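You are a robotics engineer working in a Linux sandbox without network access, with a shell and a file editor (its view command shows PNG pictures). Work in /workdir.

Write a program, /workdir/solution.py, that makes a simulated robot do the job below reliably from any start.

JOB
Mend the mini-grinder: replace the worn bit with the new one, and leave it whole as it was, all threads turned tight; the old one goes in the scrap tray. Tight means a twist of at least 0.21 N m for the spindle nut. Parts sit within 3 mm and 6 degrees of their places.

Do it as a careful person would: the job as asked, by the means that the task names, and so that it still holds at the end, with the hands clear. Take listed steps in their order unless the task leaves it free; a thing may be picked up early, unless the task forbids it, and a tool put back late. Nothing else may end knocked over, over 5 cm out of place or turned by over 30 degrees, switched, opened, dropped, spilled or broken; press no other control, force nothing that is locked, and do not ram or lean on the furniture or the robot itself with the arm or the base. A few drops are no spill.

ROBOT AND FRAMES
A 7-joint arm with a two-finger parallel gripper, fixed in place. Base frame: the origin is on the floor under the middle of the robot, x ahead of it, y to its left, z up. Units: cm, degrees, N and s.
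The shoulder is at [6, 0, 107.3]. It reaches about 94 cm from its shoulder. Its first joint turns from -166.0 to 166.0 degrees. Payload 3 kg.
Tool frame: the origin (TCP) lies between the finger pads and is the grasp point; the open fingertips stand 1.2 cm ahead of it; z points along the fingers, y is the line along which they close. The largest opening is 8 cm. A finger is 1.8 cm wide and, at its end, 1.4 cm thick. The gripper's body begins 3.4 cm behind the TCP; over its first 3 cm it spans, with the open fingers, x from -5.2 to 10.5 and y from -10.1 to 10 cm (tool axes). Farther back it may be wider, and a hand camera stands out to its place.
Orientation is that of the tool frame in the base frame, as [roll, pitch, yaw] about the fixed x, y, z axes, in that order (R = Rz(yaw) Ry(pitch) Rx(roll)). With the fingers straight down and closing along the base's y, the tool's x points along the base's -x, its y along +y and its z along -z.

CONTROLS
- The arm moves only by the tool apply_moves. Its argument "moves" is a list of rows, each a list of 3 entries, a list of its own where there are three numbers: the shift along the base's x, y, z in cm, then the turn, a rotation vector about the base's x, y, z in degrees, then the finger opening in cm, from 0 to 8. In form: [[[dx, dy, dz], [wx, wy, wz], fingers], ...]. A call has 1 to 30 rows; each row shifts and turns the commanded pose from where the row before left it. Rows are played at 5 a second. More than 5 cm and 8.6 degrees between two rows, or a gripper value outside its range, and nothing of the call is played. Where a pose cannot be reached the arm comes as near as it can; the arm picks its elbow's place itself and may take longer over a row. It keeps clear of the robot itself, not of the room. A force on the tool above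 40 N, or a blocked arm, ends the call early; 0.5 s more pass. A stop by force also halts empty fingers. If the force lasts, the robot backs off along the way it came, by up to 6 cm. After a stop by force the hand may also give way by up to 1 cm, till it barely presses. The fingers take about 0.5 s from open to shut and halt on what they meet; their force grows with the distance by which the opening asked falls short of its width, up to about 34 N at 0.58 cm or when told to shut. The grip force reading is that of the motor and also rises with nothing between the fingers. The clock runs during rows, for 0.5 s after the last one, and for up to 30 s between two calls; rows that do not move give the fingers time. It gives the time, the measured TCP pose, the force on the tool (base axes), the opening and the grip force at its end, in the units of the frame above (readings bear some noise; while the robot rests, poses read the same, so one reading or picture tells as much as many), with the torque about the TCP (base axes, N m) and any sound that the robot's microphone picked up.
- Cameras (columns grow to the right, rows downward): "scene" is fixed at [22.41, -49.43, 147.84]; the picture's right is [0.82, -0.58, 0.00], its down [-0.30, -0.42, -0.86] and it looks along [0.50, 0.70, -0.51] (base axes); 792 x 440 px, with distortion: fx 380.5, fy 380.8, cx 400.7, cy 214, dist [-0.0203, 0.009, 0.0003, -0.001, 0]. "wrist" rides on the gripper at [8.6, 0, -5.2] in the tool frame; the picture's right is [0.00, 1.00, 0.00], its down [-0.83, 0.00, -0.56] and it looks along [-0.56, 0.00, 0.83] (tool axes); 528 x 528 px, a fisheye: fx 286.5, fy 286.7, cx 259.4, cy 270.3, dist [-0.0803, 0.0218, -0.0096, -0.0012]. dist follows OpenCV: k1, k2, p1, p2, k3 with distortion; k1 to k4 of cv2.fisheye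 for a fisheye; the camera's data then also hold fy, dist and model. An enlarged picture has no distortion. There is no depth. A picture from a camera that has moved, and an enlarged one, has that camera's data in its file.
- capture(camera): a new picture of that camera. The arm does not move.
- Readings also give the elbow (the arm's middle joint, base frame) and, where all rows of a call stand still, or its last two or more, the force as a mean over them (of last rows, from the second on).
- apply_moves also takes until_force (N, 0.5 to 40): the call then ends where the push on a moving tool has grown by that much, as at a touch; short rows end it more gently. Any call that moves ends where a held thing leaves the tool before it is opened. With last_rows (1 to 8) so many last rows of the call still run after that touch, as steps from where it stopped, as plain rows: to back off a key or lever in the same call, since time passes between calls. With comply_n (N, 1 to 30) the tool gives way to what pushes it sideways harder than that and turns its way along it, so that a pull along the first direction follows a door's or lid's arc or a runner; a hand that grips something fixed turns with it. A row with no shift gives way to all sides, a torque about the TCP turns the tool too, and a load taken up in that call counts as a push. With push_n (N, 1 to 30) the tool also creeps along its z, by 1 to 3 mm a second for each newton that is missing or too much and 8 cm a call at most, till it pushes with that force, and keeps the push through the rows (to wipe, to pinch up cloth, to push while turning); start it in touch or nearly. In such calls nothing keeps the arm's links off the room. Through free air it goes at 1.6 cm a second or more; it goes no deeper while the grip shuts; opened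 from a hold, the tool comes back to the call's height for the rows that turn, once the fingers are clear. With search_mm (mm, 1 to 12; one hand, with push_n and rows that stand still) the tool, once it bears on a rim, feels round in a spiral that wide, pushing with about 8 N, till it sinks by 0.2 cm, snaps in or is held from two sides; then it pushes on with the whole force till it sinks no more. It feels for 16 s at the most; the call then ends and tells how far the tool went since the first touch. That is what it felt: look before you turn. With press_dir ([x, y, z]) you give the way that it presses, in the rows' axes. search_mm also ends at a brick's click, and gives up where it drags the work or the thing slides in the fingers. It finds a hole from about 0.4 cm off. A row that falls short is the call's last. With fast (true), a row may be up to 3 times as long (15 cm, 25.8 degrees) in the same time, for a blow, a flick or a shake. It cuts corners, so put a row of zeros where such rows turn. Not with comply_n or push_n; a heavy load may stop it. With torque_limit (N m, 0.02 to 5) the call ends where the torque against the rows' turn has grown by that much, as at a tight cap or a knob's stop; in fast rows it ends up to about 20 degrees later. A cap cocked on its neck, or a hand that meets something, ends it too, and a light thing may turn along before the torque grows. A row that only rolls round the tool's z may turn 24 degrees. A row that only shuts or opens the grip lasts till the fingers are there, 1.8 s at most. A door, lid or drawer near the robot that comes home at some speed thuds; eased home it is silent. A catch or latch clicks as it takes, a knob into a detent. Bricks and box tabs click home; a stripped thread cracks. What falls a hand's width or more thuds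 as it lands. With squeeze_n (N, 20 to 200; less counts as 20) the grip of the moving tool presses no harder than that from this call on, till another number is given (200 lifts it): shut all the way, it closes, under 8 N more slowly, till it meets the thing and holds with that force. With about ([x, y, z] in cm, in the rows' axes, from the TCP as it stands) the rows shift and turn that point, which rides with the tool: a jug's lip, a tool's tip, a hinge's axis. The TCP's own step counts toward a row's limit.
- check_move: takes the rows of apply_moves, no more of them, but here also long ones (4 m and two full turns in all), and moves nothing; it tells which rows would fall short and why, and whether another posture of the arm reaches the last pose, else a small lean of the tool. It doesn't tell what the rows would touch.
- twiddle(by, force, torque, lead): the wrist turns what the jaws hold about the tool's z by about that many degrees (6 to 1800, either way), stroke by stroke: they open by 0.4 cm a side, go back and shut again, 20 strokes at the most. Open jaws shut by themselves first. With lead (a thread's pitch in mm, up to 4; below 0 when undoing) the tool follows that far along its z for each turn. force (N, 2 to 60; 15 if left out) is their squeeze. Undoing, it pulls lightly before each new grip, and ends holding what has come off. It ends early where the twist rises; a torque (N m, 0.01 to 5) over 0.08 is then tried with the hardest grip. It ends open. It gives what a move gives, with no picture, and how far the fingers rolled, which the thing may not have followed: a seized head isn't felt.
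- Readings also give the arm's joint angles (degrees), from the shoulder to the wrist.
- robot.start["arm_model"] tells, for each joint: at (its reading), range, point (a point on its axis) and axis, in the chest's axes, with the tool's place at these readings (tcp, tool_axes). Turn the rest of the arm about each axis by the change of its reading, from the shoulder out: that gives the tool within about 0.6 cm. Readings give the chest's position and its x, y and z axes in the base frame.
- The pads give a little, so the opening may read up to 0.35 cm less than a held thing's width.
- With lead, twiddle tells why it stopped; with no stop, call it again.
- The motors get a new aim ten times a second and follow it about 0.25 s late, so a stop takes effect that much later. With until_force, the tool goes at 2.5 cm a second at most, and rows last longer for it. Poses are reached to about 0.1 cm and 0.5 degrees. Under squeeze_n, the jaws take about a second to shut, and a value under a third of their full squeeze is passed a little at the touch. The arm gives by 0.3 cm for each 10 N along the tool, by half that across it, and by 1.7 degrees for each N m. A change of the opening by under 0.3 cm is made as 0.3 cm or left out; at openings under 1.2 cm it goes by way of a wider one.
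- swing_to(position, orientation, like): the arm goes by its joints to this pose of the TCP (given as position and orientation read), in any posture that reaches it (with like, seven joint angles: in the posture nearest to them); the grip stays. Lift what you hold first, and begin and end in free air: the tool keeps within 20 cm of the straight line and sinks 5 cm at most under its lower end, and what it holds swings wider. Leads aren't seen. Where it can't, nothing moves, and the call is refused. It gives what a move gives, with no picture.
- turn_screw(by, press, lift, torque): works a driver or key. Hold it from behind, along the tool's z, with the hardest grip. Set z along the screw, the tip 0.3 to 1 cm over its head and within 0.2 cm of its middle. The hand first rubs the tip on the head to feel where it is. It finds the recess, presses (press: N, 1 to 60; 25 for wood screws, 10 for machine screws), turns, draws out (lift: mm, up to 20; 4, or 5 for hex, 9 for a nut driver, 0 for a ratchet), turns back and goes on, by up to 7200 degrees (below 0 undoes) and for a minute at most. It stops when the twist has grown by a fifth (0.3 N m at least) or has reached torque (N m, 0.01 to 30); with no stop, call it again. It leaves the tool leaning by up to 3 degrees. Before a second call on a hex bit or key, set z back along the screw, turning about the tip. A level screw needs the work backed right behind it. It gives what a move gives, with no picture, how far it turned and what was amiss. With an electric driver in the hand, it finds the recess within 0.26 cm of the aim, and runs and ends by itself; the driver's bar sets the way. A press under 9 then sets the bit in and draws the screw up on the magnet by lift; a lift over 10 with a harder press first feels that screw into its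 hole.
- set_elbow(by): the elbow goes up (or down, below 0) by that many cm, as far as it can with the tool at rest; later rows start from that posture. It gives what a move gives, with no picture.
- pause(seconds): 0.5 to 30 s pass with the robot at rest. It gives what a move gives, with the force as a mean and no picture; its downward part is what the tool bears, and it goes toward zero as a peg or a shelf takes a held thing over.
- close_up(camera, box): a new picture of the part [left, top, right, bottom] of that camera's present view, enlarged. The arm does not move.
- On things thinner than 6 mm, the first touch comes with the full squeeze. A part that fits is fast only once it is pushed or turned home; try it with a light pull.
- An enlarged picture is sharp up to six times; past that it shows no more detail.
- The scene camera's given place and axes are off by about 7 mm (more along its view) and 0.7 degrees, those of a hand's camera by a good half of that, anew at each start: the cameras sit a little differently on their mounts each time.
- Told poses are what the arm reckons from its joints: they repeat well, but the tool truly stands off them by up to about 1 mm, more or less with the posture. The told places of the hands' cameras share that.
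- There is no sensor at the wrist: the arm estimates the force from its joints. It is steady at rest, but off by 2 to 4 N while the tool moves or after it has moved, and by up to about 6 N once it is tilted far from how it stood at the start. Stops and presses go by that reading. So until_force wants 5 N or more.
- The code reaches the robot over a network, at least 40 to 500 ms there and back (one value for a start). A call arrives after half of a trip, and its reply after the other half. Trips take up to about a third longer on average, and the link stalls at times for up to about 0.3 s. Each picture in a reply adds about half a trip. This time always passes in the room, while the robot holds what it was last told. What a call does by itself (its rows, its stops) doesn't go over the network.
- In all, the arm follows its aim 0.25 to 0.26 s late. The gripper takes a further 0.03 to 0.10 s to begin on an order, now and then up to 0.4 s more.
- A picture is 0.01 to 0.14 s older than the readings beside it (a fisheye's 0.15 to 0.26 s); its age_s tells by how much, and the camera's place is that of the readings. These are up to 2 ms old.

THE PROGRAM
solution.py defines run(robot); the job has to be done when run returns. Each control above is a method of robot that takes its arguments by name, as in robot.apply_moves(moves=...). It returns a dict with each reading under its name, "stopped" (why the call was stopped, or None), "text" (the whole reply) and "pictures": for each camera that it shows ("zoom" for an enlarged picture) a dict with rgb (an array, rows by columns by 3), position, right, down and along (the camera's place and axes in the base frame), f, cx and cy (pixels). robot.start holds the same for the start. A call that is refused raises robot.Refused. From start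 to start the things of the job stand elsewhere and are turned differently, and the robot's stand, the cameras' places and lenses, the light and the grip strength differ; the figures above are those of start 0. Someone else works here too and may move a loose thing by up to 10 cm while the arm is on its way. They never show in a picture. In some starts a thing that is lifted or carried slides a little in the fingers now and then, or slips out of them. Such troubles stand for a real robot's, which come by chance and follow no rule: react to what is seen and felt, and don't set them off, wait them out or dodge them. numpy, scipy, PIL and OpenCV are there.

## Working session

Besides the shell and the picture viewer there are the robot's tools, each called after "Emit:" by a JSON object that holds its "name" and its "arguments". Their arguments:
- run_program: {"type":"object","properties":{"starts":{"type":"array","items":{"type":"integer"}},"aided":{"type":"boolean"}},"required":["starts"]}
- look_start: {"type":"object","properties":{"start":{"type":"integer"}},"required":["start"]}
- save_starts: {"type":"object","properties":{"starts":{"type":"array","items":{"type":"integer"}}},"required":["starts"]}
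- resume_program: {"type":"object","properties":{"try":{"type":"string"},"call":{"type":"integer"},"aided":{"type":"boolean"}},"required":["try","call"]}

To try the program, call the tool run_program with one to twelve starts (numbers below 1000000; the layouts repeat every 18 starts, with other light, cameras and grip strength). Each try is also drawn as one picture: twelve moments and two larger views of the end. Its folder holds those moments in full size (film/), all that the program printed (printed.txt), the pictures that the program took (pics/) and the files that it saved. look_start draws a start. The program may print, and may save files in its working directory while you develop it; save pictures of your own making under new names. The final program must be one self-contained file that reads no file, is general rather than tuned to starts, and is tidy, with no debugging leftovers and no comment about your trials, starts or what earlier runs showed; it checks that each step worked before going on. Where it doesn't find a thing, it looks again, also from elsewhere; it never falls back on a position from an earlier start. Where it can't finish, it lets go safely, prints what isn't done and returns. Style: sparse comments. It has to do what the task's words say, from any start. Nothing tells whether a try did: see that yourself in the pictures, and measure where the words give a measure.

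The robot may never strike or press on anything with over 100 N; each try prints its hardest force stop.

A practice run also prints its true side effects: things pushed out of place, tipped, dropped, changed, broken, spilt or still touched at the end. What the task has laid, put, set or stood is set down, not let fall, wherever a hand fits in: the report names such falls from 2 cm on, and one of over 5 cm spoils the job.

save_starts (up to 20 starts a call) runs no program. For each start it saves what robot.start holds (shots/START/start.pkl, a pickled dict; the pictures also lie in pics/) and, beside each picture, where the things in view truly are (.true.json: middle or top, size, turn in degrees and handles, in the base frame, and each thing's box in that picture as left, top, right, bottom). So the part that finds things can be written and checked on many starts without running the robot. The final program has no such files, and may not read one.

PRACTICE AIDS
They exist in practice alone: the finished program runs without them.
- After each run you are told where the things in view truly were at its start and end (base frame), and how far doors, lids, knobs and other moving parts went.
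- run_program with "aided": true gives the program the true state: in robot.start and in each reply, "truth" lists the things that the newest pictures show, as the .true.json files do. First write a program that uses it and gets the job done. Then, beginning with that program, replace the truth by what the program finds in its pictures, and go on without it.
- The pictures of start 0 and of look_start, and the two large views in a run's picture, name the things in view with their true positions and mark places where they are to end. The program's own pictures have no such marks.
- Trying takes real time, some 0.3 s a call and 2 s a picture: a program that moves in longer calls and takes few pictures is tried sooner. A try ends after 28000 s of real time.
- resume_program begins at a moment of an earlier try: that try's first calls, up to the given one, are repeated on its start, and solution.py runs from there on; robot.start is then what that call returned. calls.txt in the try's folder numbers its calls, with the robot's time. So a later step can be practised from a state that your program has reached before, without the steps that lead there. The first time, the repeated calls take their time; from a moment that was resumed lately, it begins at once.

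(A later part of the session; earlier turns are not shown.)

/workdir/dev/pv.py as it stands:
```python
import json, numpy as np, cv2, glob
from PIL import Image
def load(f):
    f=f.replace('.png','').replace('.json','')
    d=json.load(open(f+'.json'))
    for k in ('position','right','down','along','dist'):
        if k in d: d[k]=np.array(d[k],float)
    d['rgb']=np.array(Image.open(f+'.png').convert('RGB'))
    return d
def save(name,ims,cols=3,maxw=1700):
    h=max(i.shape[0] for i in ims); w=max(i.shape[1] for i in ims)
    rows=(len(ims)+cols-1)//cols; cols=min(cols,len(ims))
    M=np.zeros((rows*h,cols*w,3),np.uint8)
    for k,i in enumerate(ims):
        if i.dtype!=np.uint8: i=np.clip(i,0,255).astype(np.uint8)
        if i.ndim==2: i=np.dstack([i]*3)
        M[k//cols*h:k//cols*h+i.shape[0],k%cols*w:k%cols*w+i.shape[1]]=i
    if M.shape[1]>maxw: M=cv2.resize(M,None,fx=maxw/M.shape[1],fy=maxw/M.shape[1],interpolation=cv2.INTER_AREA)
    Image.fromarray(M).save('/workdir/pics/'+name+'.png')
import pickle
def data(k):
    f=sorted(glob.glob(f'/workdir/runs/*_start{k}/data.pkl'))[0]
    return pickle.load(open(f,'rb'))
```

View /workdir/pics/m.png

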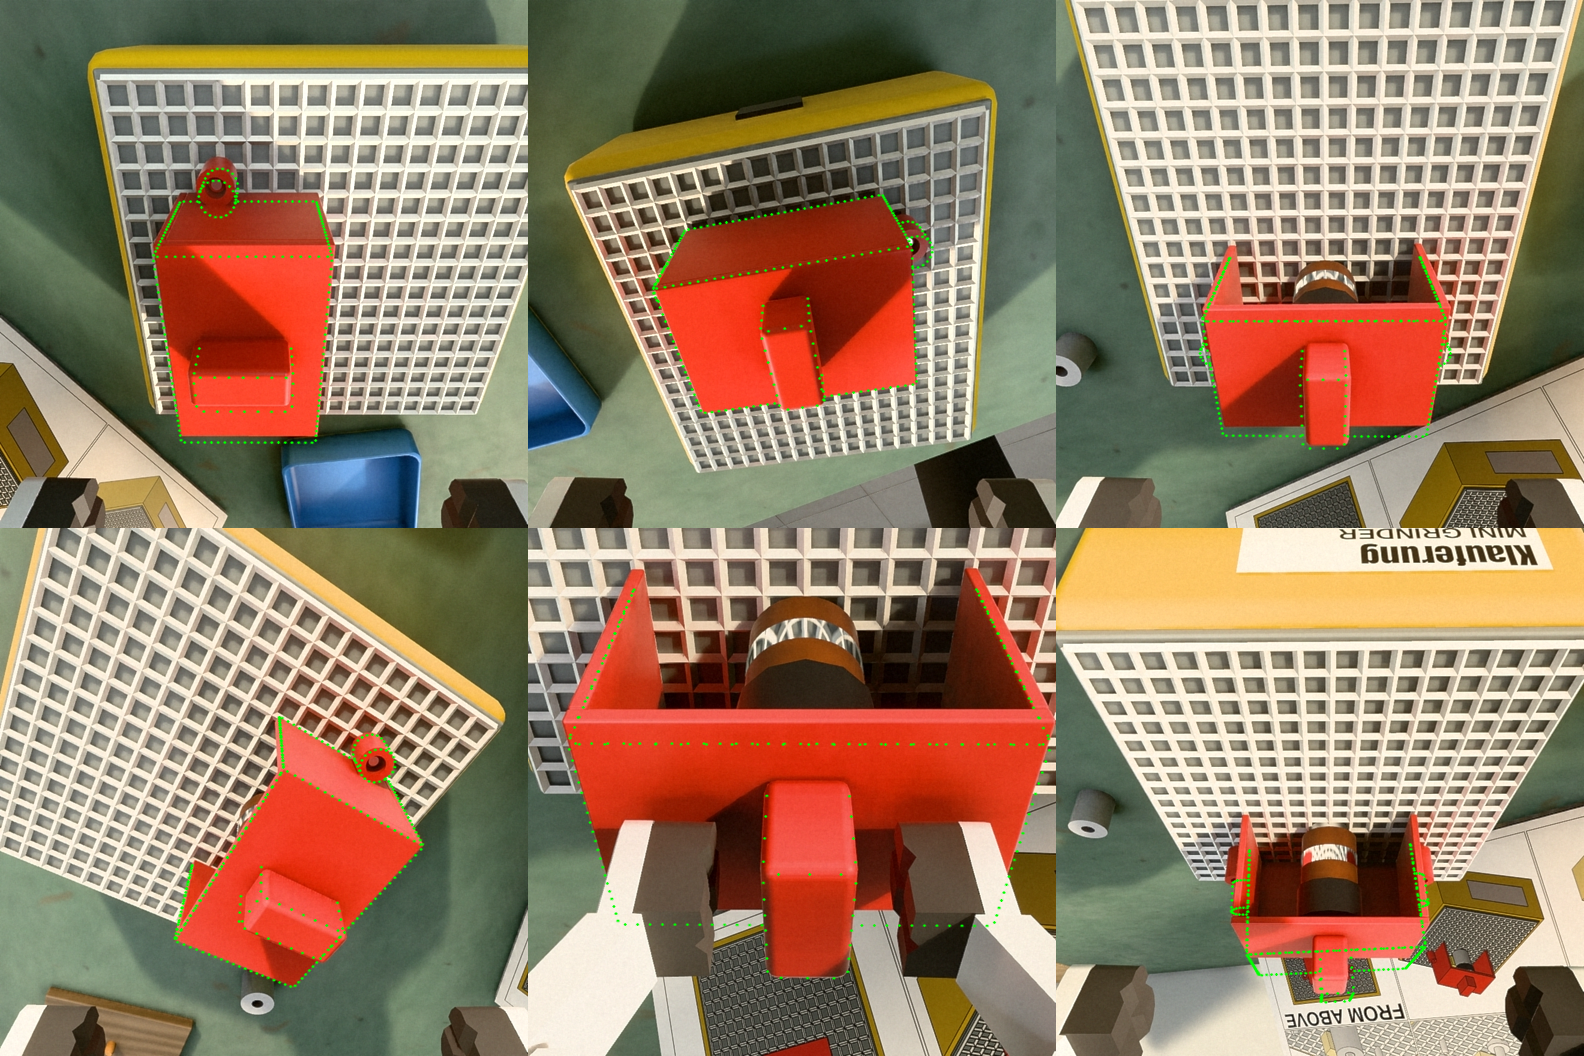

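```bash
cd /workdir; ls; ls dev runs; cat dev/p1_geom.py dev/p2_view.py
```

```text
dev
pics
runs
shots
solution.py
start0
dev:
base.py
core0.py
e1.py
e2.py
e3.py
e4.py
e5.py
lib.py
mont.py
p1_geom.py
p2_view.py
p3_grid.py
p4_shape.py
pv.py
s1.py
s2.py
t1.py
t2.py
t3.py
t4.py
t5.py
t6.py
t7.py

runs:
002_start0
003_start0
004_start0
005_start0
006_start0
007_start18
007_start19
007_start20
007_start21
007_start22
007_start23
008_start24
008_start25
008_start26
008_start27
008_start28
008_start29
008_start30
008_start31
008_start32
008_start33
008_start34
008_start35
009_start25
009_start32
010_start13
"""Mends the mini-grinder: hood and nut off, worn bit to the scrap tray, new bit, nut and hood on."""
import cv2
import numpy as np
from scipy import ndimage
from scipy.optimize import least_squares
from scipy.spatial.transform import Rotation

UP = np.array([0.0, 0.0, 1.0])


class Trouble(Exception):
    pass


# ---------------------------------------------------------------- geometry

def rot(vector):
    return Rotation.from_rotvec(vector, degrees=True).as_matrix()


def rot_z(angle):
    return rot([0.0, 0.0, angle])


def rot_vector(matrix):
    return Rotation.from_matrix(matrix).as_rotvec(degrees=True)


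def unit(v):
    return v / (np.linalg.norm(v, axis=-1, keepdims=True) + 1e-12)


def flat(v):
    return np.array([v[0], v[1], 0.0])


def at_height(p, z):
    return np.array([p[0], p[1], z])


def bearing(v):
    return np.degrees(np.arctan2(v[1], v[0]))


def toward(angle):
    return rot_z(angle)[:, 0]


def wrap(angle, period=360.0):
    return (angle + period / 2) % period - period / 2


def angle_between(a, b):
    return np.degrees(np.arccos(np.clip(unit(a) @ unit(b), -1, 1)))


def swing(a, b):
    """The least rotation that takes direction a to direction b."""
    return rot(unit(np.cross(a, b)) * angle_between(a, b))


def lattice(*axes):
    return np.stack(np.meshgrid(*axes, indexing="ij"), -1).reshape(-1, len(axes)).astype(float)


class Pose:
    def __init__(self, p, R=None):
        self.p = np.array(p, float)
        self.R = np.eye(3) if R is None else np.array(R, float)

    def __call__(self, points):
        return np.asarray(points, float) @ self.R.T + self.p

    def __matmul__(self, other):
        return Pose(self(other.p), self.R @ other.R)

    def local(self, points):
        return (np.asarray(points, float) - self.p) @ self.R

    def inverse(self):
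        return Pose(-self.p @ self.R, self.R.T)

    def shifted(self, by):
        return Pose(self.p + by, self.R)

    def nudged(self, q):
        return Pose(self.p + q[:3], rot(q[3:6]) @ self.R)

    @property
    def yaw(self):
        return bearing(self.R[:, 0])

    @property
    def axis(self):
        return self.R[:, 2]

    @property
    def tilt(self):
        return angle_between(self.axis, UP)


# ---------------------------------------------------------------- pictures

class View:
    """A picture with its camera; `mount` is how the camera truly sits against its told place."""

    def __init__(self, picture, mount=None, tool=None, opening=8.0, white=0.0):
        self.rgb = picture["rgb"]
        axes = np.array([picture["right"], picture["down"], picture["along"]], float).T
        self.told = Pose(picture["position"], Rotation.from_matrix(axes).as_matrix())
        self.pose = self.told @ mount if mount else self.told
        self.tool, self.opening = tool, opening
        self.f = np.array([picture["f"], picture.get("fy", picture["f"])], float)
        self.c = np.array([picture["cx"], picture["cy"]], float)
        self.model = picture.get("model")
        self.dist = np.array(picture.get("dist", np.zeros(5)), float)
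        self.size = np.array(self.rgb.shape[1::-1])
        self.log = np.log(cv2.GaussianBlur(self.rgb.astype(np.float32), (0, 0), 0.8) + 12) - np.float32(white)
        self.contrast = contrast(self)

    def project(self, points, pose=None):
        c = (pose or self.pose).local(points)
        k = self.dist
        if self.model == "fisheye":
            r = np.hypot(c[..., 0], c[..., 1]) + 1e-9
            t = np.minimum(np.arctan2(r, c[..., 2]), 1.25)
            xy = c[..., :2] * (t * np.polyval([*k[::-1], 1], t * t) / r)[..., None]
        else:
            xy = c[..., :2] / np.maximum(c[..., 2:], 1e-3)
            r2 = np.minimum((xy ** 2).sum(-1, keepdims=True), 2.0)
            xy = xy * (1 + k[0] * r2 + k[1] * r2 * r2)
        return xy * self.f + self.c

    def inside(self, uv, margin=1.0):
        ok = ((uv >= margin) & (uv <= self.size - 1 - margin)).all(-1)
        if self.model == "fisheye":
            ok &= np.linalg.norm((uv - self.c) / self.f, axis=-1) < 0.96
        return ok

    def sees(self, points, margin=1.0):
        """True where a point is in the picture and not behind the hand."""
        points = np.asarray(points, float)
        ok = self.inside(self.project(points), margin)
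        if self.tool is not None:
            eye, there = self.tool.local(self.pose.p), self.tool.local(points)
            ray = there - eye
            ok &= ray[..., 2] > -0.27 * ray[..., 0]
            for finger in fingers(self.opening):
                ok &= ~finger.blocks(eye, there)
        return ok

    def scale(self, point):
        """Pixels to the cm at this point."""
        return self.f[0] / np.linalg.norm(np.asarray(point) - self.pose.p)


def sample(image, uv):
    """Bilinear samples; uv may have any shape."""
    count = uv[..., 0].size
    maps = np.zeros((-(-count // 1024) * 1024 or 1024, 2), np.float32)
    maps[:count] = uv.reshape(-1, 2)
    out = cv2.remap(image, maps.reshape(-1, 1024, 2), None, cv2.INTER_LINEAR, borderMode=cv2.BORDER_REPLICATE)
    return out.reshape(len(maps), -1)[:count].reshape(uv.shape[:-1] + image.shape[2:])


def image_normals(view, points, tangents, outward=None, pose=None):
    uv = view.project(points, pose)
    t = unit(view.project(points + 0.01 * tangents, pose) - uv)
    n = np.stack([-t[..., 1], t[..., 0]], -1)
    if outward is not None:
        side = ((view.project(points + 0.01 * outward, pose) - uv) * n).sum(-1, keepdims=True)
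        n = n * np.where(side < 0, -1, 1)
    return uv, n


def slopes(image, uv, normals, reach):
    """The image's slope along each normal, from -reach to reach pixels."""
    steps = np.arange(-reach - 1, reach + 2)
    line = uv[:, None] + steps[:, None] * normals[:, None]
    side = (normals[:, ::-1] * [1, -1])[:, None]
    values = sum(sample(image, line + s * side) for s in (-2, 0, 2)) / 3
    return (values[:, 2:] - values[:, :-2]) / 2


def peaks(strength, pull=0.5):
    """Offset and height of the best peak of each row, nearer ones preferred."""
    reach = strength.shape[1] // 2
    left, mid, right = strength[:, :-2], strength[:, 1:-1], strength[:, 2:]
    steps = np.arange(1 - reach, reach)
    worth = np.where((mid >= left) & (mid > right), mid, 0) * (1 - pull * np.abs(steps) / reach)
    rows, best = np.arange(len(mid)), worth.argmax(1)
    a, b, c = left[rows, best], mid[rows, best], right[rows, best]
    fine = np.clip(0.5 * (a - c) / np.minimum(a - 2 * b + c, -1e-9), -0.5, 0.5)
    return steps[best] + fine, np.where(worth[rows, best] > 0, b, 0)


class Convex:
    """A convex prism: a polygon (anticlockwise) between two heights."""

    def __init__(self, polygon, low, high):
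        polygon = np.array(polygon, float)
        d = unit(np.roll(polygon, -1, 0) - polygon)
        sides = np.c_[d[:, 1], -d[:, 0], np.zeros(len(d))]
        self.polygon, self.low, self.high = polygon, low, high
        self.normals = np.vstack([sides, UP, -UP])
        self.offsets = np.r_[(sides[:, :2] * polygon).sum(1), high, -low]

    def blocks(self, eye, points, reach=1.0, shrink=0.0):
        gap = self.offsets - shrink - self.normals @ eye
        rate = (points - eye) @ self.normals.T
        t = gap / np.where(np.abs(rate) < 1e-9, 1e-9, rate)
        enter = np.where(rate <= -1e-9, t, 0).max(-1)
        return enter < np.where(rate > -1e-9, t, reach).min(-1).clip(max=reach)


def block(x0, x1, y0, y1, z0, z1):
    return Convex([(x0, y0), (x1, y0), (x1, y1), (x0, y1)], z0, z1)


def fingers(opening):
    """Both fingers in the tool frame, a little too large."""
    w = opening / 2 - 0.08
    spans = ((w, w + 1.65, -1.3, 1.3), (w + 0.5, w + 3.0, -3.6, -0.6))
    return [block(-1.15, 1.05, *sorted((s * a, s * b)), z0, z1) for a, b, z0, z1 in spans for s in (1, -1)]
```

```bash
cd /workdir; cat dev/p3_grid.py dev/p4_shape.py dev/lib.py
```

```text
# ---------------------------------------------------------------- the grinder's grid

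PITCH = np.array([0.9228, 0.9347])
CELLS = np.array([16, 17])
GRID_MIDDLE = np.array([0.0, -2.54])
RIB = 0.316


def grid_cells(extra=0):
    index = lattice(*(np.arange(-extra, n + extra) for n in CELLS))
    return np.c_[(index - (CELLS - 1) / 2) * PITCH + GRID_MIDDLE, np.zeros(len(index))], index.astype(int)


def rib_edges(view, camera, reach):
    """Measures the ribs' top edges that face away from the camera (given in the grinder's frame)."""
    cells, _ = grid_cells()
    out = np.repeat([[1.0, 0, 0], [-1, 0, 0], [0, 1, 0], [0, -1, 0]], len(cells), 0)
    points = np.tile(cells, (4, 1)) + out * np.r_[PITCH - RIB, 0] / 2
    along = np.cross(UP, out)
    slant = (camera.p - points) / camera.p[2]
    points = points - along * np.clip((slant * along).sum(1, keepdims=True) * 0.12, -0.15, 0.15)
    uv, normals = image_normals(view, points, along, out, camera)
    keep = ((slant * out).sum(1) > 0) & (np.abs(slant[:, :2]).max(1) < 1.7) & view.inside(uv, reach + 3)
    points, uv, normals = points[keep], uv[keep], normals[keep]
    offset, height = peaks(slopes(view.log.mean(2), uv, normals, reach))
    colour = sample(view.log, uv + normals * (offset[:, None] + 2))
    good = (height > 0.04) & (np.ptp(colour, axis=1) < 0.5)
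    return points[good], (uv + normals * offset[:, None])[good], normals[good]


def fit_grid(view, grinder, spans=(0.3, 0.2, 0.12)):
    """The camera's pose in the grinder's frame, and how many rib edges agree with it."""
    camera, agree = grinder.inverse() @ view.pose, 0
    scale = view.scale(grinder.p)
    for span in spans:
        points, uv, normals = rib_edges(view, camera, max(2, round(span * scale)))
        if len(points) < 40:
            return camera, 0

        def misses(q):
            return ((view.project(points, camera @ Pose(q[:3], rot(q[3:]))) - uv) * normals).sum(1)

        fit = least_squares(misses, np.zeros(6), loss="cauchy", f_scale=0.3 + span * scale / 10, max_nfev=25)
        camera, agree = camera @ Pose(fit.x[:3], rot(fit.x[3:])), int((np.abs(fit.fun) < 0.8).sum())
    return camera, agree


def plan_view(view, middle, half, step):
    """Where the points of a level square lie in the picture; rows run along y, columns along x."""
    ticks = np.arange(-half, half + step / 2, step)
    points = np.asarray(middle) + np.stack([*np.meshgrid(ticks, ticks), np.zeros((len(ticks),) * 2)], -1)
    return points, view.project(points)


def grid_template(yaw, step):
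    ticks = np.arange(-7, 7 + step / 2, step)
    local = np.stack(np.meshgrid(ticks, ticks), -1) @ rot_z(yaw)[:2, :2]
    waves = np.cos(2 * np.pi * (local / PITCH + CELLS / 2)).sum(-1)
    return (waves * (np.abs(local) < 5.0).all(-1)).astype(np.float32)


def match_grid(view, middle, half, step=0.2):
    """Finds a patch of the grid's pattern on the level of `middle`, but for whole cells and quarter turns."""
    points, uv = plan_view(view, middle, half, step)
    grey = sample(view.log.mean(2), uv)
    grey -= cv2.GaussianBlur(grey, (0, 0), 0.5 / step)
    grey *= view.inside(uv) / np.sqrt(cv2.GaussianBlur(grey * grey, (0, 0), 0.7 / step) + 0.003)

    def match(yaw):
        template = grid_template(yaw, step)
        _, score, _, (col, row) = cv2.minMaxLoc(cv2.matchTemplate(grey.astype(np.float32), template, cv2.TM_CCORR))
        edge = len(template) // 2
        return score / (template ** 2).sum(), yaw, points[row + edge, col + edge]

    score, yaw, centre = max((match(yaw) for yaw in np.arange(0, 90, 1.5)), key=lambda m: m[0])
    return score, Pose(centre - rot_z(yaw) @ np.r_[GRID_MIDDLE, 0], rot_z(yaw))


def count_cells(view, camera, extra=7):
    """Where the grid's outline lies on a fitted lattice: a pose in the lattice's frame and its lead over the next."""
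    cells, _ = grid_cells(extra)
    slant = (camera.p - cells) * [1, 1, 0] / camera.p[2]
    floor = sample(view.log, view.project(cells + np.clip(0.12 * slant, -0.2, 0.2), camera))
    around = np.array([[1, 0, 0], [-1, 0, 0], [0, 1, 0], [0, -1, 0]]) * PITCH[0] / 2
    ribs = sample(view.log, view.project(cells[:, None] + around, camera))
    contrast = ribs.mean(2).min(1) - floor.mean(1)
    plain = np.ptp(ribs, axis=2).max(1) < 0.5
    covered = (floor[:, 0] - floor[:, 1:].max(1) > 0.45) | (np.abs(slant).max(1) > 1.3)
    covered |= ~view.sees((view.pose @ camera.inverse())(cells))
    vote = np.where(covered, 0, np.where(plain & (contrast > 0.12), 1, -1)).reshape(CELLS + 2 * extra)
    found = []
    for quarter, shape in ((0, CELLS), (90, CELLS[::-1])):
        sums = np.lib.stride_tricks.sliding_window_view(vote.clip(min=-0.5), shape).sum((2, 3))
        for index in np.ndindex(sums.shape):
            centre = (np.array(index) - extra + (shape - CELLS) / 2) * PITCH + GRID_MIDDLE
            found.append((sums[index], quarter, centre))
    found.sort(key=lambda f: -f[0])
    total, quarter, centre = found[0]
    return Pose(np.r_[centre, 0] - rot_z(quarter) @ np.r_[GRID_MIDDLE, 0], rot_z(quarter)), total - found[1][0]


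HALF_TURN = Pose(np.r_[2 * GRID_MIDDLE, 0], np.diag([-1.0, -1.0, 1.0]))


def find_grid(view, middle, half=24.0):
    """The grinder's pose from one picture, but for half a turn, or None."""
    score, guess = match_grid(view, middle, half)
    if score < 0.25:
        return None
    camera, agree = fit_grid(view, guess)
    if agree < 80:
        return None
    outline, lead = count_cells(view, camera)
    view.dbg=(score,agree,lead)
    return view.pose @ camera.inverse() @ outline if lead >= 3 else None


def solve_mount(sightings, grinder):
    """The camera's mount and the grinder's pose that fit all (told camera pose, camera in the grinder's frame)."""
    level = Pose(grinder.p, rot_z(grinder.yaw))

    def misses(q):
        mount, pose = Pose(q[:3], rot(q[3:6])), level.nudged(q[6:])
        seen = [told @ mount @ camera.inverse() for told, camera in sightings]
        rows = [np.r_[(s.p - pose.p) / 0.02, rot_vector(s.R @ pose.R.T) / 0.07] for s in seen]
        return np.r_[np.ravel(rows), q[:6] / 0.5, q[9:11] / 0.15]

    fit = least_squares(misses, np.zeros(12))
    scatter = 0.02 * np.abs(fit.fun[:-8].reshape(-1, 6)[:, :3]).max()
    return Pose(fit.x[:3], rot(fit.x[3:6])), level.nudged(fit.x[6:]), scatter


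# ---------------------------------------------------------------- parts and their edges

def ramp(x, zero, one):
    return np.clip((x - zero) / (one - zero), 0, 1)


def tints(log):
    """Red and blue against green, and brightness, of a white-balanced log picture."""
    return log[..., 0] - log[..., 1], log[..., 2] - log[..., 1], log.mean(-1)


def is_red(log):
    r, b, _ = tints(log)
    return ramp(r, 0.45, 0.8) * ramp(b, -0.55, -0.35)


def is_rust(log):
    r, b, _ = tints(log)
    return ramp(r, 0.3, 0.5) * ramp(b, -0.2, -0.4)


def is_grey(log):
    r, b, level = tints(log)
    return ramp(r, -0.17, -0.08) * ramp(r - b, 0.5, 0.3) * ramp(b, 0.3, 0.2) * ramp(level, 3.2, 3.6)


def is_black(log):
    r, b, level = tints(log)
    return ramp(level, 4.45, 4.15) * ramp(r, -0.17, -0.08) * ramp(r - b, 0.6, 0.4)


def is_blue(log):
    r, b, _ = tints(log)
    return ramp(b, 0.1, 0.25) * ramp(r, -0.25, -0.45)


def is_yellow(log):
    r, b, _ = tints(log)
    return ramp(b, -0.45, -0.8) * ramp(r, -0.1, 0.0) * ramp(r, 0.55, 0.4)


def is_table(log):
    r, b, _ = tints(log)
    return ramp(r, -0.06, -0.13) * ramp(b, -0.6, -0.45) * ramp(b, 0.16, 0.08)


def ring(radius, count=48, middle=(0.0, 0.0)):
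    a = np.arange(count) * 2 * np.pi / count
    return np.c_[np.cos(a), np.sin(a)] * radius + middle


def line_edges(a, b, face, other, spacing, smooth=False):
    """Rows of point, tangent, the two faces' normals and whether only an outline shows the edge."""
    a, b = np.array(a, float), np.array(b, float)
    count = max(1, round(np.linalg.norm(b - a) / spacing))
    return [np.r_[a + (b - a) * (i + 0.5) / count, unit(b - a), face, other, smooth] for i in range(count)]


def prism_edges(solid, spacing):
    rows, corners = [], solid.polygon
    for i, (a, b) in enumerate(zip(corners, np.roll(corners, -1, 0))):
        side, before = solid.normals[i], solid.normals[(i - 1) % len(corners)]
        rows += line_edges([*a, solid.high], [*b, solid.high], UP, side, spacing)
        rows += line_edges([*a, solid.low], [*b, solid.low], -UP, side, spacing)
        rows += line_edges([*a, solid.low], [*a, solid.high], side, before, spacing, side @ before > 0.8)
    return rows


class Shape:
    def __init__(self, name, solids, edges, colour):
        self.name, self.solids, self.edges, self.colour = name, solids, np.array(edges), colour
        self.corners = np.vstack([np.c_[s.polygon, np.full(len(s.polygon), z)]
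                                  for s in solids for z in (s.low, s.high)])
        self.size = np.linalg.norm(self.corners, axis=1).max()

    def shown(self, pose, view):
        """Points, tangents and outward directions of the edges that the view shows, in the part's frame."""
        point, tangent, face, other, smooth = np.split(self.edges, [3, 6, 9, 12], axis=1)
        eye = pose.local(view.pose.p)
        ray = unit(eye - point)
        front, behind = (ray * face).sum(1) > 0, (ray * other).sum(1) > 0
        keep = np.where(smooth[:, 0] > 0, front ^ behind, front | behind)
        keep[keep] = view.sees(pose(point[keep]), 4)
        for solid in self.solids:
            keep[keep] = ~solid.blocks(eye, point[keep], shrink=0.02)
        return point[keep], tangent[keep], np.where(front[:, None], other, face)[keep]

    def lowest(self, R):
        return (self.corners @ R.T)[:, 2].min()


def bored_cylinder(name, radius, height, bore, colour):
    solid = Convex(ring(radius), -height / 2, height / 2)
    edges = prism_edges(solid, 0.2)
    for x, y in ring(1.0, 20):
        edges += [np.r_[bore * x, bore * y, s * height / 2, -y, x, 0, s * UP, -x, -y, 0, 0] for s in (1, -1)]
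    shape = Shape(name, [solid], edges, colour)
    shape.radius, shape.height = radius, height
    return shape


def hood_shape(w=3.85, d=2.55, h=5.2, tab=(0.68, 1.5, 1.5, 0.0), ear=(4.4, 0.9, 0.65, 0.6, 2.2), t=0.25):
    """Its origin is in the middle of the shell; the open side faces -y."""
    shell = block(-w, w, -d, d, -h / 2, h / 2)
    grip = block(-tab[0], tab[0], tab[3] - tab[1], tab[3] + tab[1], h / 2 - 0.5, h / 2 + tab[2])
    ears = [Convex(ring(ear[2], 20, (s * ear[0], ear[1])), ear[3] - h / 2, ear[4] - h / 2) for s in (1, -1)]
    edges = [e for e in prism_edges(shell, 0.25) if e[1] > 0.01 - d or e[2] > 0.01 - h / 2]
    edges += [e for solid in (grip, *ears) for e in prism_edges(solid, 0.4)]
    front = [0, -1, 0]
    edges += line_edges([t - w, -d, h / 2 - t], [w - t, -d, h / 2 - t], front, -UP, 0.4)
    for s in (1, -1):
        edges += line_edges([s * (w - t), -d, -h / 2], [s * (w - t), -d, h / 2 - t], front, [-s, 0, 0], 0.4)
    return Shape("splash hood", [shell, grip, *ears], edges, is_red)


def contrast(view):
    r, b, level = tints(view.log)
    return np.dstack([level, 1.5 * r, 1.5 * b]).astype(np.float32)


def edge_evidence(shape, pose, view, reach):
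    points, tangents, outward = shape.shown(pose, view)
    uv, normals = image_normals(view, pose(points), tangents @ pose.R.T, outward @ pose.R.T)
    steep = np.linalg.norm(slopes(view.contrast, uv, normals, reach), axis=-1)
    inner = uv[:, None] + (np.arange(-reach, reach + 1) - 2.5)[:, None] * normals[:, None]
    offset, height = peaks(steep * (0.15 + 0.85 * shape.colour(sample(view.log, inner))))
    return points, uv + normals * offset[:, None], normals, height


def fit_part(shape, pose, views, give, frame=np.eye(3), spans=(0.3, 0.15, 0.08, 0.04)):
    """Pulls the part's edges onto those in the views; `give` is how freely it may shift and turn in `frame`."""
    q, give = np.zeros(6), np.array(give, float)

    def posed(q):
        return pose.nudged(np.r_[frame @ q[:3], frame @ q[3:]])

    for span in spans:
        reach = [max(3, round(span * v.scale(pose.p))) for v in views]
        found = [edge_evidence(shape, posed(q), v, r) for v, r in zip(views, reach)]
        if sum(len(f[0]) for f in found) < 20:
            return pose, 0.0
        weight = np.concatenate([ramp(f[3], 0.004, 0.03) for f in found])
        soft = np.concatenate([np.full(len(f[0]), 0.25 * r) for f, r in zip(found, reach)])

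        def misses(q):
            now = posed(q)
            return np.concatenate([((v.project(now(p)) - uv) * n).sum(1) for v, (p, uv, n, _) in zip(views, found)])

        for _ in range(5):
            miss = misses(q)
            slope = np.array([misses(q + 1e-4 * e) - miss for e in np.eye(6)]).T / 1e-4
            w = weight / (1 + (miss / soft) ** 2) ** 2
            q = q - np.linalg.solve(slope.T * w @ slope + np.diag(give ** -2), slope.T * w @ miss + q / give ** 2)
    return posed(q), float(np.mean(weight * (np.abs(misses(q)) < 1.3)))


import glob
for _f in sorted(glob.glob('/workdir/dev/p[0-9]_*.py')):
    exec(compile(open(_f).read(),_f,'exec'))
from pv import load,save,data
def tool_of(r): return Pose(r['position'],Rotation.from_euler('xyz',r['orientation'],degrees=True).as_matrix())
def vw(e,mount=None): return View(e['pic'],mount,tool_of(e['read']),e['read']['width'])
def tru(d,name):
    for T in [e['truth'] for e in d['log']]+[d['start'].get('truth')]:
        for t in T or []:
            if t['name']==name: return t
def true_grinder(d):
    g=tru(d,'mini-grinder'); R=rot_z(g['yaw'])
    return Pose(at_height(np.array(g['centre'])+R@[0,2.42,0],80.6),R)
def dots(im,uv,col=(0,255,0),r=1,s=1):
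    for u in np.asarray(uv).reshape(-1,2):
        if np.abs(u).max()<5000: cv2.circle(im,(int((u[0]+.5)*s*16-8),int((u[1]+.5)*s*16-8)),int(r*16),col,-1,cv2.LINE_AA,4)
np.set_printoptions(precision=3,suppress=True,linewidth=170)
```

```bash
cd /workdir; cat dev/core0.py dev/s1.py dev/pv.py dev/t5.py dev/t7.py
```

```text
import numpy as np, cv2, pickle
from scipy.spatial.transform import Rotation
UP = np.array([0.0, 0.0, 1.0])
def rot(v): return Rotation.from_rotvec(v, degrees=True).as_matrix()
def rot_z(a): return rot([0, 0, a])
def hand_axes(heading, lean=0.0):
    return rot_z(heading) @ rot([0, -lean, 0]) @ np.diag([1.0, -1.0, -1.0])
def heading_of(R): return np.degrees(np.arctan2(R[0, 1], -R[1, 1]))
def azimuth(p): return np.degrees(np.arctan2(p[1], p[0] - 6))
def proj(p,X):
    c=(X-p['position'])@np.array([p['right'],p['down'],p['along']]).T
    r=np.hypot(c[...,0],c[...,1]); th=np.arctan2(r,c[...,2]); k=p['dist']; t2=th*th
    s=th*(1+t2*(k[0]+t2*(k[1]+t2*(k[2]+t2*k[3]))))/r
    return np.stack([c[...,0]*s*p['f']+p['cx'],c[...,1]*s*p['fy']+p['cy']],-1)
class Arm:
    def __init__(s, robot):
        s.r = robot; s.last = robot.start; s.grip = 8.0; s.log=[]
        w=robot.start['pictures'].get('wrist') or robot.capture(camera='wrist')['pictures']['wrist']
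        s.lens=w; A=np.array([w['right'],w['down'],w['along']])
        s.camp=s.R.T@(w['position']-s.p); s.camA=A@s.R
    @property
    def p(s): return np.array(s.last['position'], float)
    @property
    def R(s): return Rotation.from_euler('xyz', s.last['orientation'], degrees=True).as_matrix()
    def do(s, name, **k):
        o = getattr(s.r, name)(**k)
        if 'position' in o: s.last = o
        return o
    def go(s, p, h=None, lean=0, grip=None, step=4.5, **k):
        if grip is not None: s.grip = grip
        p=np.array(p,float); p0,R0=s.p,s.R; h0=heading_of(R0)
        if h is None: h=h0
        def unwrap(h,q):
            az=azimuth(q)+45; return (h-az)%360+az
        dh=unwrap(h,p)-unwrap(h0,p0)
        rest=Rotation.from_matrix((rot_z(dh)@R0).T@hand_axes(h,lean)).as_rotvec(degrees=True)
        n=max(1,int(np.ceil(max(np.linalg.norm(p-p0)/step,np.hypot(dh,np.linalg.norm(rest))/8))))
        Rs=[rot_z(dh*i/n)@R0@rot(rest*i/n) for i in range(n+1)]
        rows=[[((p-p0)/n).tolist(),Rotation.from_matrix(b@a.T).as_rotvec(degrees=True).tolist(),float(s.grip)] for a,b in zip(Rs,Rs[1:])]
        while rows:
            o = s.do('apply_moves', moves=rows[:30], **k); rows = rows[30:]
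            if o['stopped'] or 'out of reach' in o['text']: print('stopped', o['stopped'],o['text'][-250:]); break
        return o
    def hand(s, g, n=1, **k):
        s.grip = g
        return s.do('apply_moves', moves=[[[0,0,0],[0,0,0],g]]*n, **k)
    def shot(s,tag,pts=None):
        if pts is None:
            o=s.r.capture(camera='wrist'); pic=o['pictures']['wrist']
        else:
            A=s.camA@s.R.T
            uv=proj(dict(s.lens,position=s.p+s.R@s.camp,right=A[0],down=A[1],along=A[2]),np.array(pts))
            lo,hi=uv.min(0),uv.max(0); c=(lo+hi)/2; r=np.clip((hi-lo).max()/2,44,150); c=np.clip(c,r,527-r)
            o=s.r.close_up(camera='wrist',box=[int(v) for v in (*(c-r),*(c+r))]); pic=o['pictures']['zoom']
        s.log.append(dict(tag=tag,pic=pic,read={k:v for k,v in s.last.items() if k not in('pictures',)},truth=o.get('truth')))
        return o
def truth(o, name):
    for t in o.get('truth', []):
        if t['name']==name: return t
def cube(c,r): return np.array(c)+r*np.array([[i,j,k] for i in(-1,1) for j in(-1,1) for k in(-1,1)])
def brief(tag,o):
    print(tag, o['clock'], o['position'], o['orientation'], 'F', o['contact_force'], 'T', o['ft_torque'], 'w', o['width'], o['gripper_force'], 'j7',o['joint angles'][6])
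    extra=[l for l in o['text'].split('\n') if l.split(':')[0] not in ('clock','position','orientation','contact_force','ft_torque','width','gripper_force','joint angles','elbow','chest position','chest axes',"joints allow a turn about the tool's z of",'mean force')]
    if extra: print('    ',[e[:110] for e in extra])
def tr(o,*names):
    for t in o.get('truth',[]):
        if t['name'] in names: print('   T',t['name'],t['centre'],t['yaw'],t['tilt'],t['foot_top_z'])
def run(robot):
    a = Arm(robot)
    g = truth(robot.start,'mini-grinder'); yaw=g['yaw']; G=rot_z(yaw)
    S = np.array(g['centre'])*[1,1,0]+G@[0,2.4,0]
    def P(x,y,z): return S+G@[x,y,0]+[0,0,z]
    az=azimuth(S); rad=rot_z(az)@[1,0,0]; tan=rot_z(az)@[0,1,0]
    grid=[P(x,y,80.6) for x in(-8,8) for y in(-10.5,6)]
    a.go(S-rad*7+[0,0,105],az+180); o=a.shot('over')
    b=truth(o,'new bit') or truth(robot.start,'new bit')
    a.go(S-rad*10+tan*14+[0,0,105],az+180); a.shot('overL')
    a.go(S-rad*10-tan*14+[0,0,105],az+180); o=a.shot('overR'); b=truth(o,'new bit') or b
    a.go(P(0,-2,97),yaw-90); a.shot('cal',grid)
    a.go(P(0,-2,92),yaw-90); a.shot('cal',grid)
    for d in (-70,70):
        a.go(P(0,-2,92),yaw-90+d); a.shot('cal',grid)
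    a.go(P(0,-2,94),yaw-90,lean=20); a.shot('cal',grid)
    B=np.array(b['centre']); azb=azimuth(B); r=rot_z(azb)@[1,0,0]; t=rot_z(azb)@[0,1,0]
    back=max(0,np.hypot(B[0]-6,B[1])-75)
    a.go(B*[1,1,0]-r*back+[0,0,94],azb+180); a.shot('bitfar',cube(B,5))
    a.go(B*[1,1,0]-r*back+[0,0,86],azb+180-35); a.shot('bit',cube(B,2.5))
    a.go(B*[1,1,0]-r*back+[0,0,86],azb+180+35); a.shot('bit',cube(B,2.5))
    pickle.dump(dict(start=robot.start,log=a.log),open('data.pkl','wb'))
import json, numpy as np, cv2, glob
from PIL import Image
def load(f):
    f=f.replace('.png','').replace('.json','')
    d=json.load(open(f+'.json'))
    for k in ('position','right','down','along','dist'):
        if k in d: d[k]=np.array(d[k],float)
    d['rgb']=np.array(Image.open(f+'.png').convert('RGB'))
    return d
def save(name,ims,cols=3,maxw=1700):
    h=max(i.shape[0] for i in ims); w=max(i.shape[1] for i in ims)
    rows=(len(ims)+cols-1)//cols; cols=min(cols,len(ims))
    M=np.zeros((rows*h,cols*w,3),np.uint8)
    for k,i in enumerate(ims):
        if i.dtype!=np.uint8: i=np.clip(i,0,255).astype(np.uint8)
        if i.ndim==2: i=np.dstack([i]*3)
        M[k//cols*h:k//cols*h+i.shape[0],k%cols*w:k%cols*w+i.shape[1]]=i
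    if M.shape[1]>maxw: M=cv2.resize(M,None,fx=maxw/M.shape[1],fy=maxw/M.shape[1],interpolation=cv2.INTER_AREA)
    Image.fromarray(M).save('/workdir/pics/'+name+'.png')
import pickle
def data(k):
    f=sorted(glob.glob(f'/workdir/runs/*_start{k}/data.pkl'))[0]
    return pickle.load(open(f,'rb'))
from lib import *
for k in range(18,36):
    d=data(k); G=true_grinder(d); H=find_grid(vw(d['log'][0]),G.p)
    if abs(wrap(H.yaw-G.yaw))>90: H=H@HALF_TURN
    L=[]; X=None
    for j in range(3,8):
        v=vw(d['log'][j],X)
        if j in (5,6):
            H=find_grid(v,H.p,14)
            if abs(wrap(H.yaw-G.yaw))>90: H=H@HALF_TURN
        c,n=fit_grid(v,H,(0.3,0.15,0.1)); L.append((v,c,j))
        def f(q):
            X=Pose(q[:3],rot(q[3:6])); H=G.nudged(q[6:12]); r=[]
            for v,c,j in L:
                E=v.told@X@Pose(c.p*(1+q[12]),c.R).inverse()
                r+=[*(E.p-H.p)/0.02,*rot_vector(E.R@H.R.T)/0.05]
            return np.r_[r,q[:3]/.5,q[3:6]/.5,q[9:11]/.15,q[12]/0.003]
        r=least_squares(f,np.zeros(13)); e=r.fun[:-9].reshape(-1,6); q=r.x
        X=Pose(q[:3],rot(q[3:6])); H=G.nudged(q[6:12])
    print(k,'X',r.x[:6].round(2),'G',G.local(H.p).round(2),r.x[9:12].round(2),'sc%',round(r.x[12]*100,2),'mm',(e[:,:3].std(0)*.2).round(2),'deg',(e[:,3:].std(0)*.05).round(2))
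from lib import *
G0=Pose([51.88,47.22,80.55],rot_z(-66))
S=[]
for n in (4,9,12,14,38,42):
    v=View(load(f'/workdir/runs/003_start0/pics/{n:03d}_zoom')); H=find_grid(v,G0.p,14)
    if H is None: continue
    if abs(wrap(H.yaw-G0.yaw))>90: H=H@HALF_TURN
    S.append((v.told,fit_grid(v,H,(0.15,0.1))[0]))
X,G,sc=solve_mount(S,G0)
def gv(f):
    v=View(load('/workdir/runs/'+f),X)
    c,n=fit_grid(v,G); e=G.inverse()@v.pose; v.pose=c; v.n=n; v.e=c.p-e.p; return v
def show(shape,pose,vs,name='m',cols=3):
    ims=[]
    for v in vs:
        im=v.rgb.copy(); dots(im,v.project(pose(shape.shown(pose,v)[0])),(0,255,0),0.8); ims.append(im)
    save(name,ims,cols)
def measure(make,q0,vs,spans=(0.3,0.2,0.1,0.06,0.06)):
    q=np.array(q0,float)
    for span in spans:
        sh,pose=make(q); F=[]
        for v in vs:
            P,uv,n,h=edge_evidence(sh,pose,v,max(3,round(span*v.scale(pose.p))))
            idx=np.array([np.abs(sh.edges[:,:3]-p).sum(1).argmin() for p in P]); F.append((idx,uv,n,ramp(h,.004,.03)))
        def f(s,pose): return np.concatenate([((v.project(pose(s.edges[i,:3]))-uv)*n).sum(1) for v,(i,uv,n,w) in zip(vs,F)])
        w0=np.concatenate([x[3] for x in F]); r0=f(sh,pose)
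        J=np.array([(f(*make(q+1e-5*e))-r0)/1e-5 for e in np.eye(len(q))]).T; dq=np.zeros(len(q))
        for _ in range(10):
            r=r0+J@dq; w=w0/(1+(r/(span*10))**2)**2
            dq=-np.linalg.solve(J.T*w@J+np.eye(len(q))*20,J.T*w@r0)
        q=q+dq
    print(q.round(3),'med',np.median(abs(r)).round(2)); return make(q)
if __name__=='__main__':
    print(len(S),X.p,rot_vector(X.R),G.p,G.yaw,sc)
    hv=[gv(f'003_start0/pics/{n:03d}_zoom') for n in (4,7,9,12,14,18)]+[gv(f'002_start0/pics/{n:03d}_zoom') for n in (8,11,14)]
    nv=[gv(f'003_start0/pics/{n:03d}_zoom') for n in (27,38,39,42,43,45,46,49,50)]
    print([(v.n,v.e.round(2).tolist()) for v in hv+nv])
    nv=[v for v in nv if v.n>100]
    measure(lambda q:(bored_cylinder('n',q[3],q[4],q[5],is_black),Pose(q[:3])),[0,0,3.55,1.375,1.41,.42],nv)
    bv=[gv(f'005_start0/pics/{n:03d}_zoom') for n in (35,49,50,53)]; print([v.n for v in bv])
    measure(lambda q:(bored_cylinder('n',q[3],q[4],q[5],is_rust),Pose(q[:3])),[0,0,1.6,1.25,2.51,.44],[v for v in bv if v.n>60])
    sh,p=measure(lambda q:(hood_shape(*q[3:6],tuple(q[6:10]),tuple(q[10:15]),q[15]),Pose(q[:3])),[0,.72,2.65,3.85,2.55,5.2,.68,1.5,1.5,0,4.4,.9,.65,.6,2.2,.25],hv)
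    show(sh,p,[hv[i] for i in (1,2,3,4,5,6)])
```

```bash
cd /workdir/dev; cat > t8.py <<'E'
from lib import *
d=data(22)
ims=[d['start']['pictures']['wrist']['rgb']]+[d['log'][i]['pic']['rgb'] for i in (0,3,4,5,7)]
save('m',ims,3)
print(d['start']['truth'])
print(d['start'].keys())
E
python3 t8.py
```

```text
[{'name': 'mini-grinder', 'centre': [58.7, 45.6, 78.8], 'size': [16.4, 17.8, 11.5], 'yaw': -82.0, 'tilt': 0, 'foot_top_z': [73.0, 84.5]}, {'name': 'new bit', 'centre': [68.7, 29.0, 74.2], 'size': [2.5, 2.5, 2.5], 'yaw': 148.0, 'tilt': 90, 'foot_top_z': [72.7, 75.7]}, {'name': 'splash hood', 'centre': [61.8, 46.0, 83.9], 'size': [10.1, 5.1, 6.7], 'yaw': -82.0, 'tilt': 0, 'foot_top_z': [80.6, 87.3]}, {'name': 'spindle nut', 'centre': [61.1, 45.9, 84.1], 'size': [2.8, 2.8, 1.4], 'yaw': -82.0, 'tilt': 0, 'foot_top_z': [83.4, 84.8]}, {'name': 'worn bit', 'centre': [61.1, 45.9, 82.1], 'size': [2.5, 2.5, 2.5], 'yaw': -82.0, 'tilt': 0, 'foot_top_z': [80.9, 83.4]}, {'name': 'mini scrap', 'top': [42.7, 60.5, 73.4], 'size': [11.4, 9.4], 'yaw': -71.0}]
dict_keys(['stopped', 'text', 'clock', 'position', 'orientation', 'contact_force', 'ft_torque', 'width', 'gripper_force', 'joint angles', 'elbow', 'chest position', 'chest axes', 'truth', 'pictures', 'arm_model'])
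```

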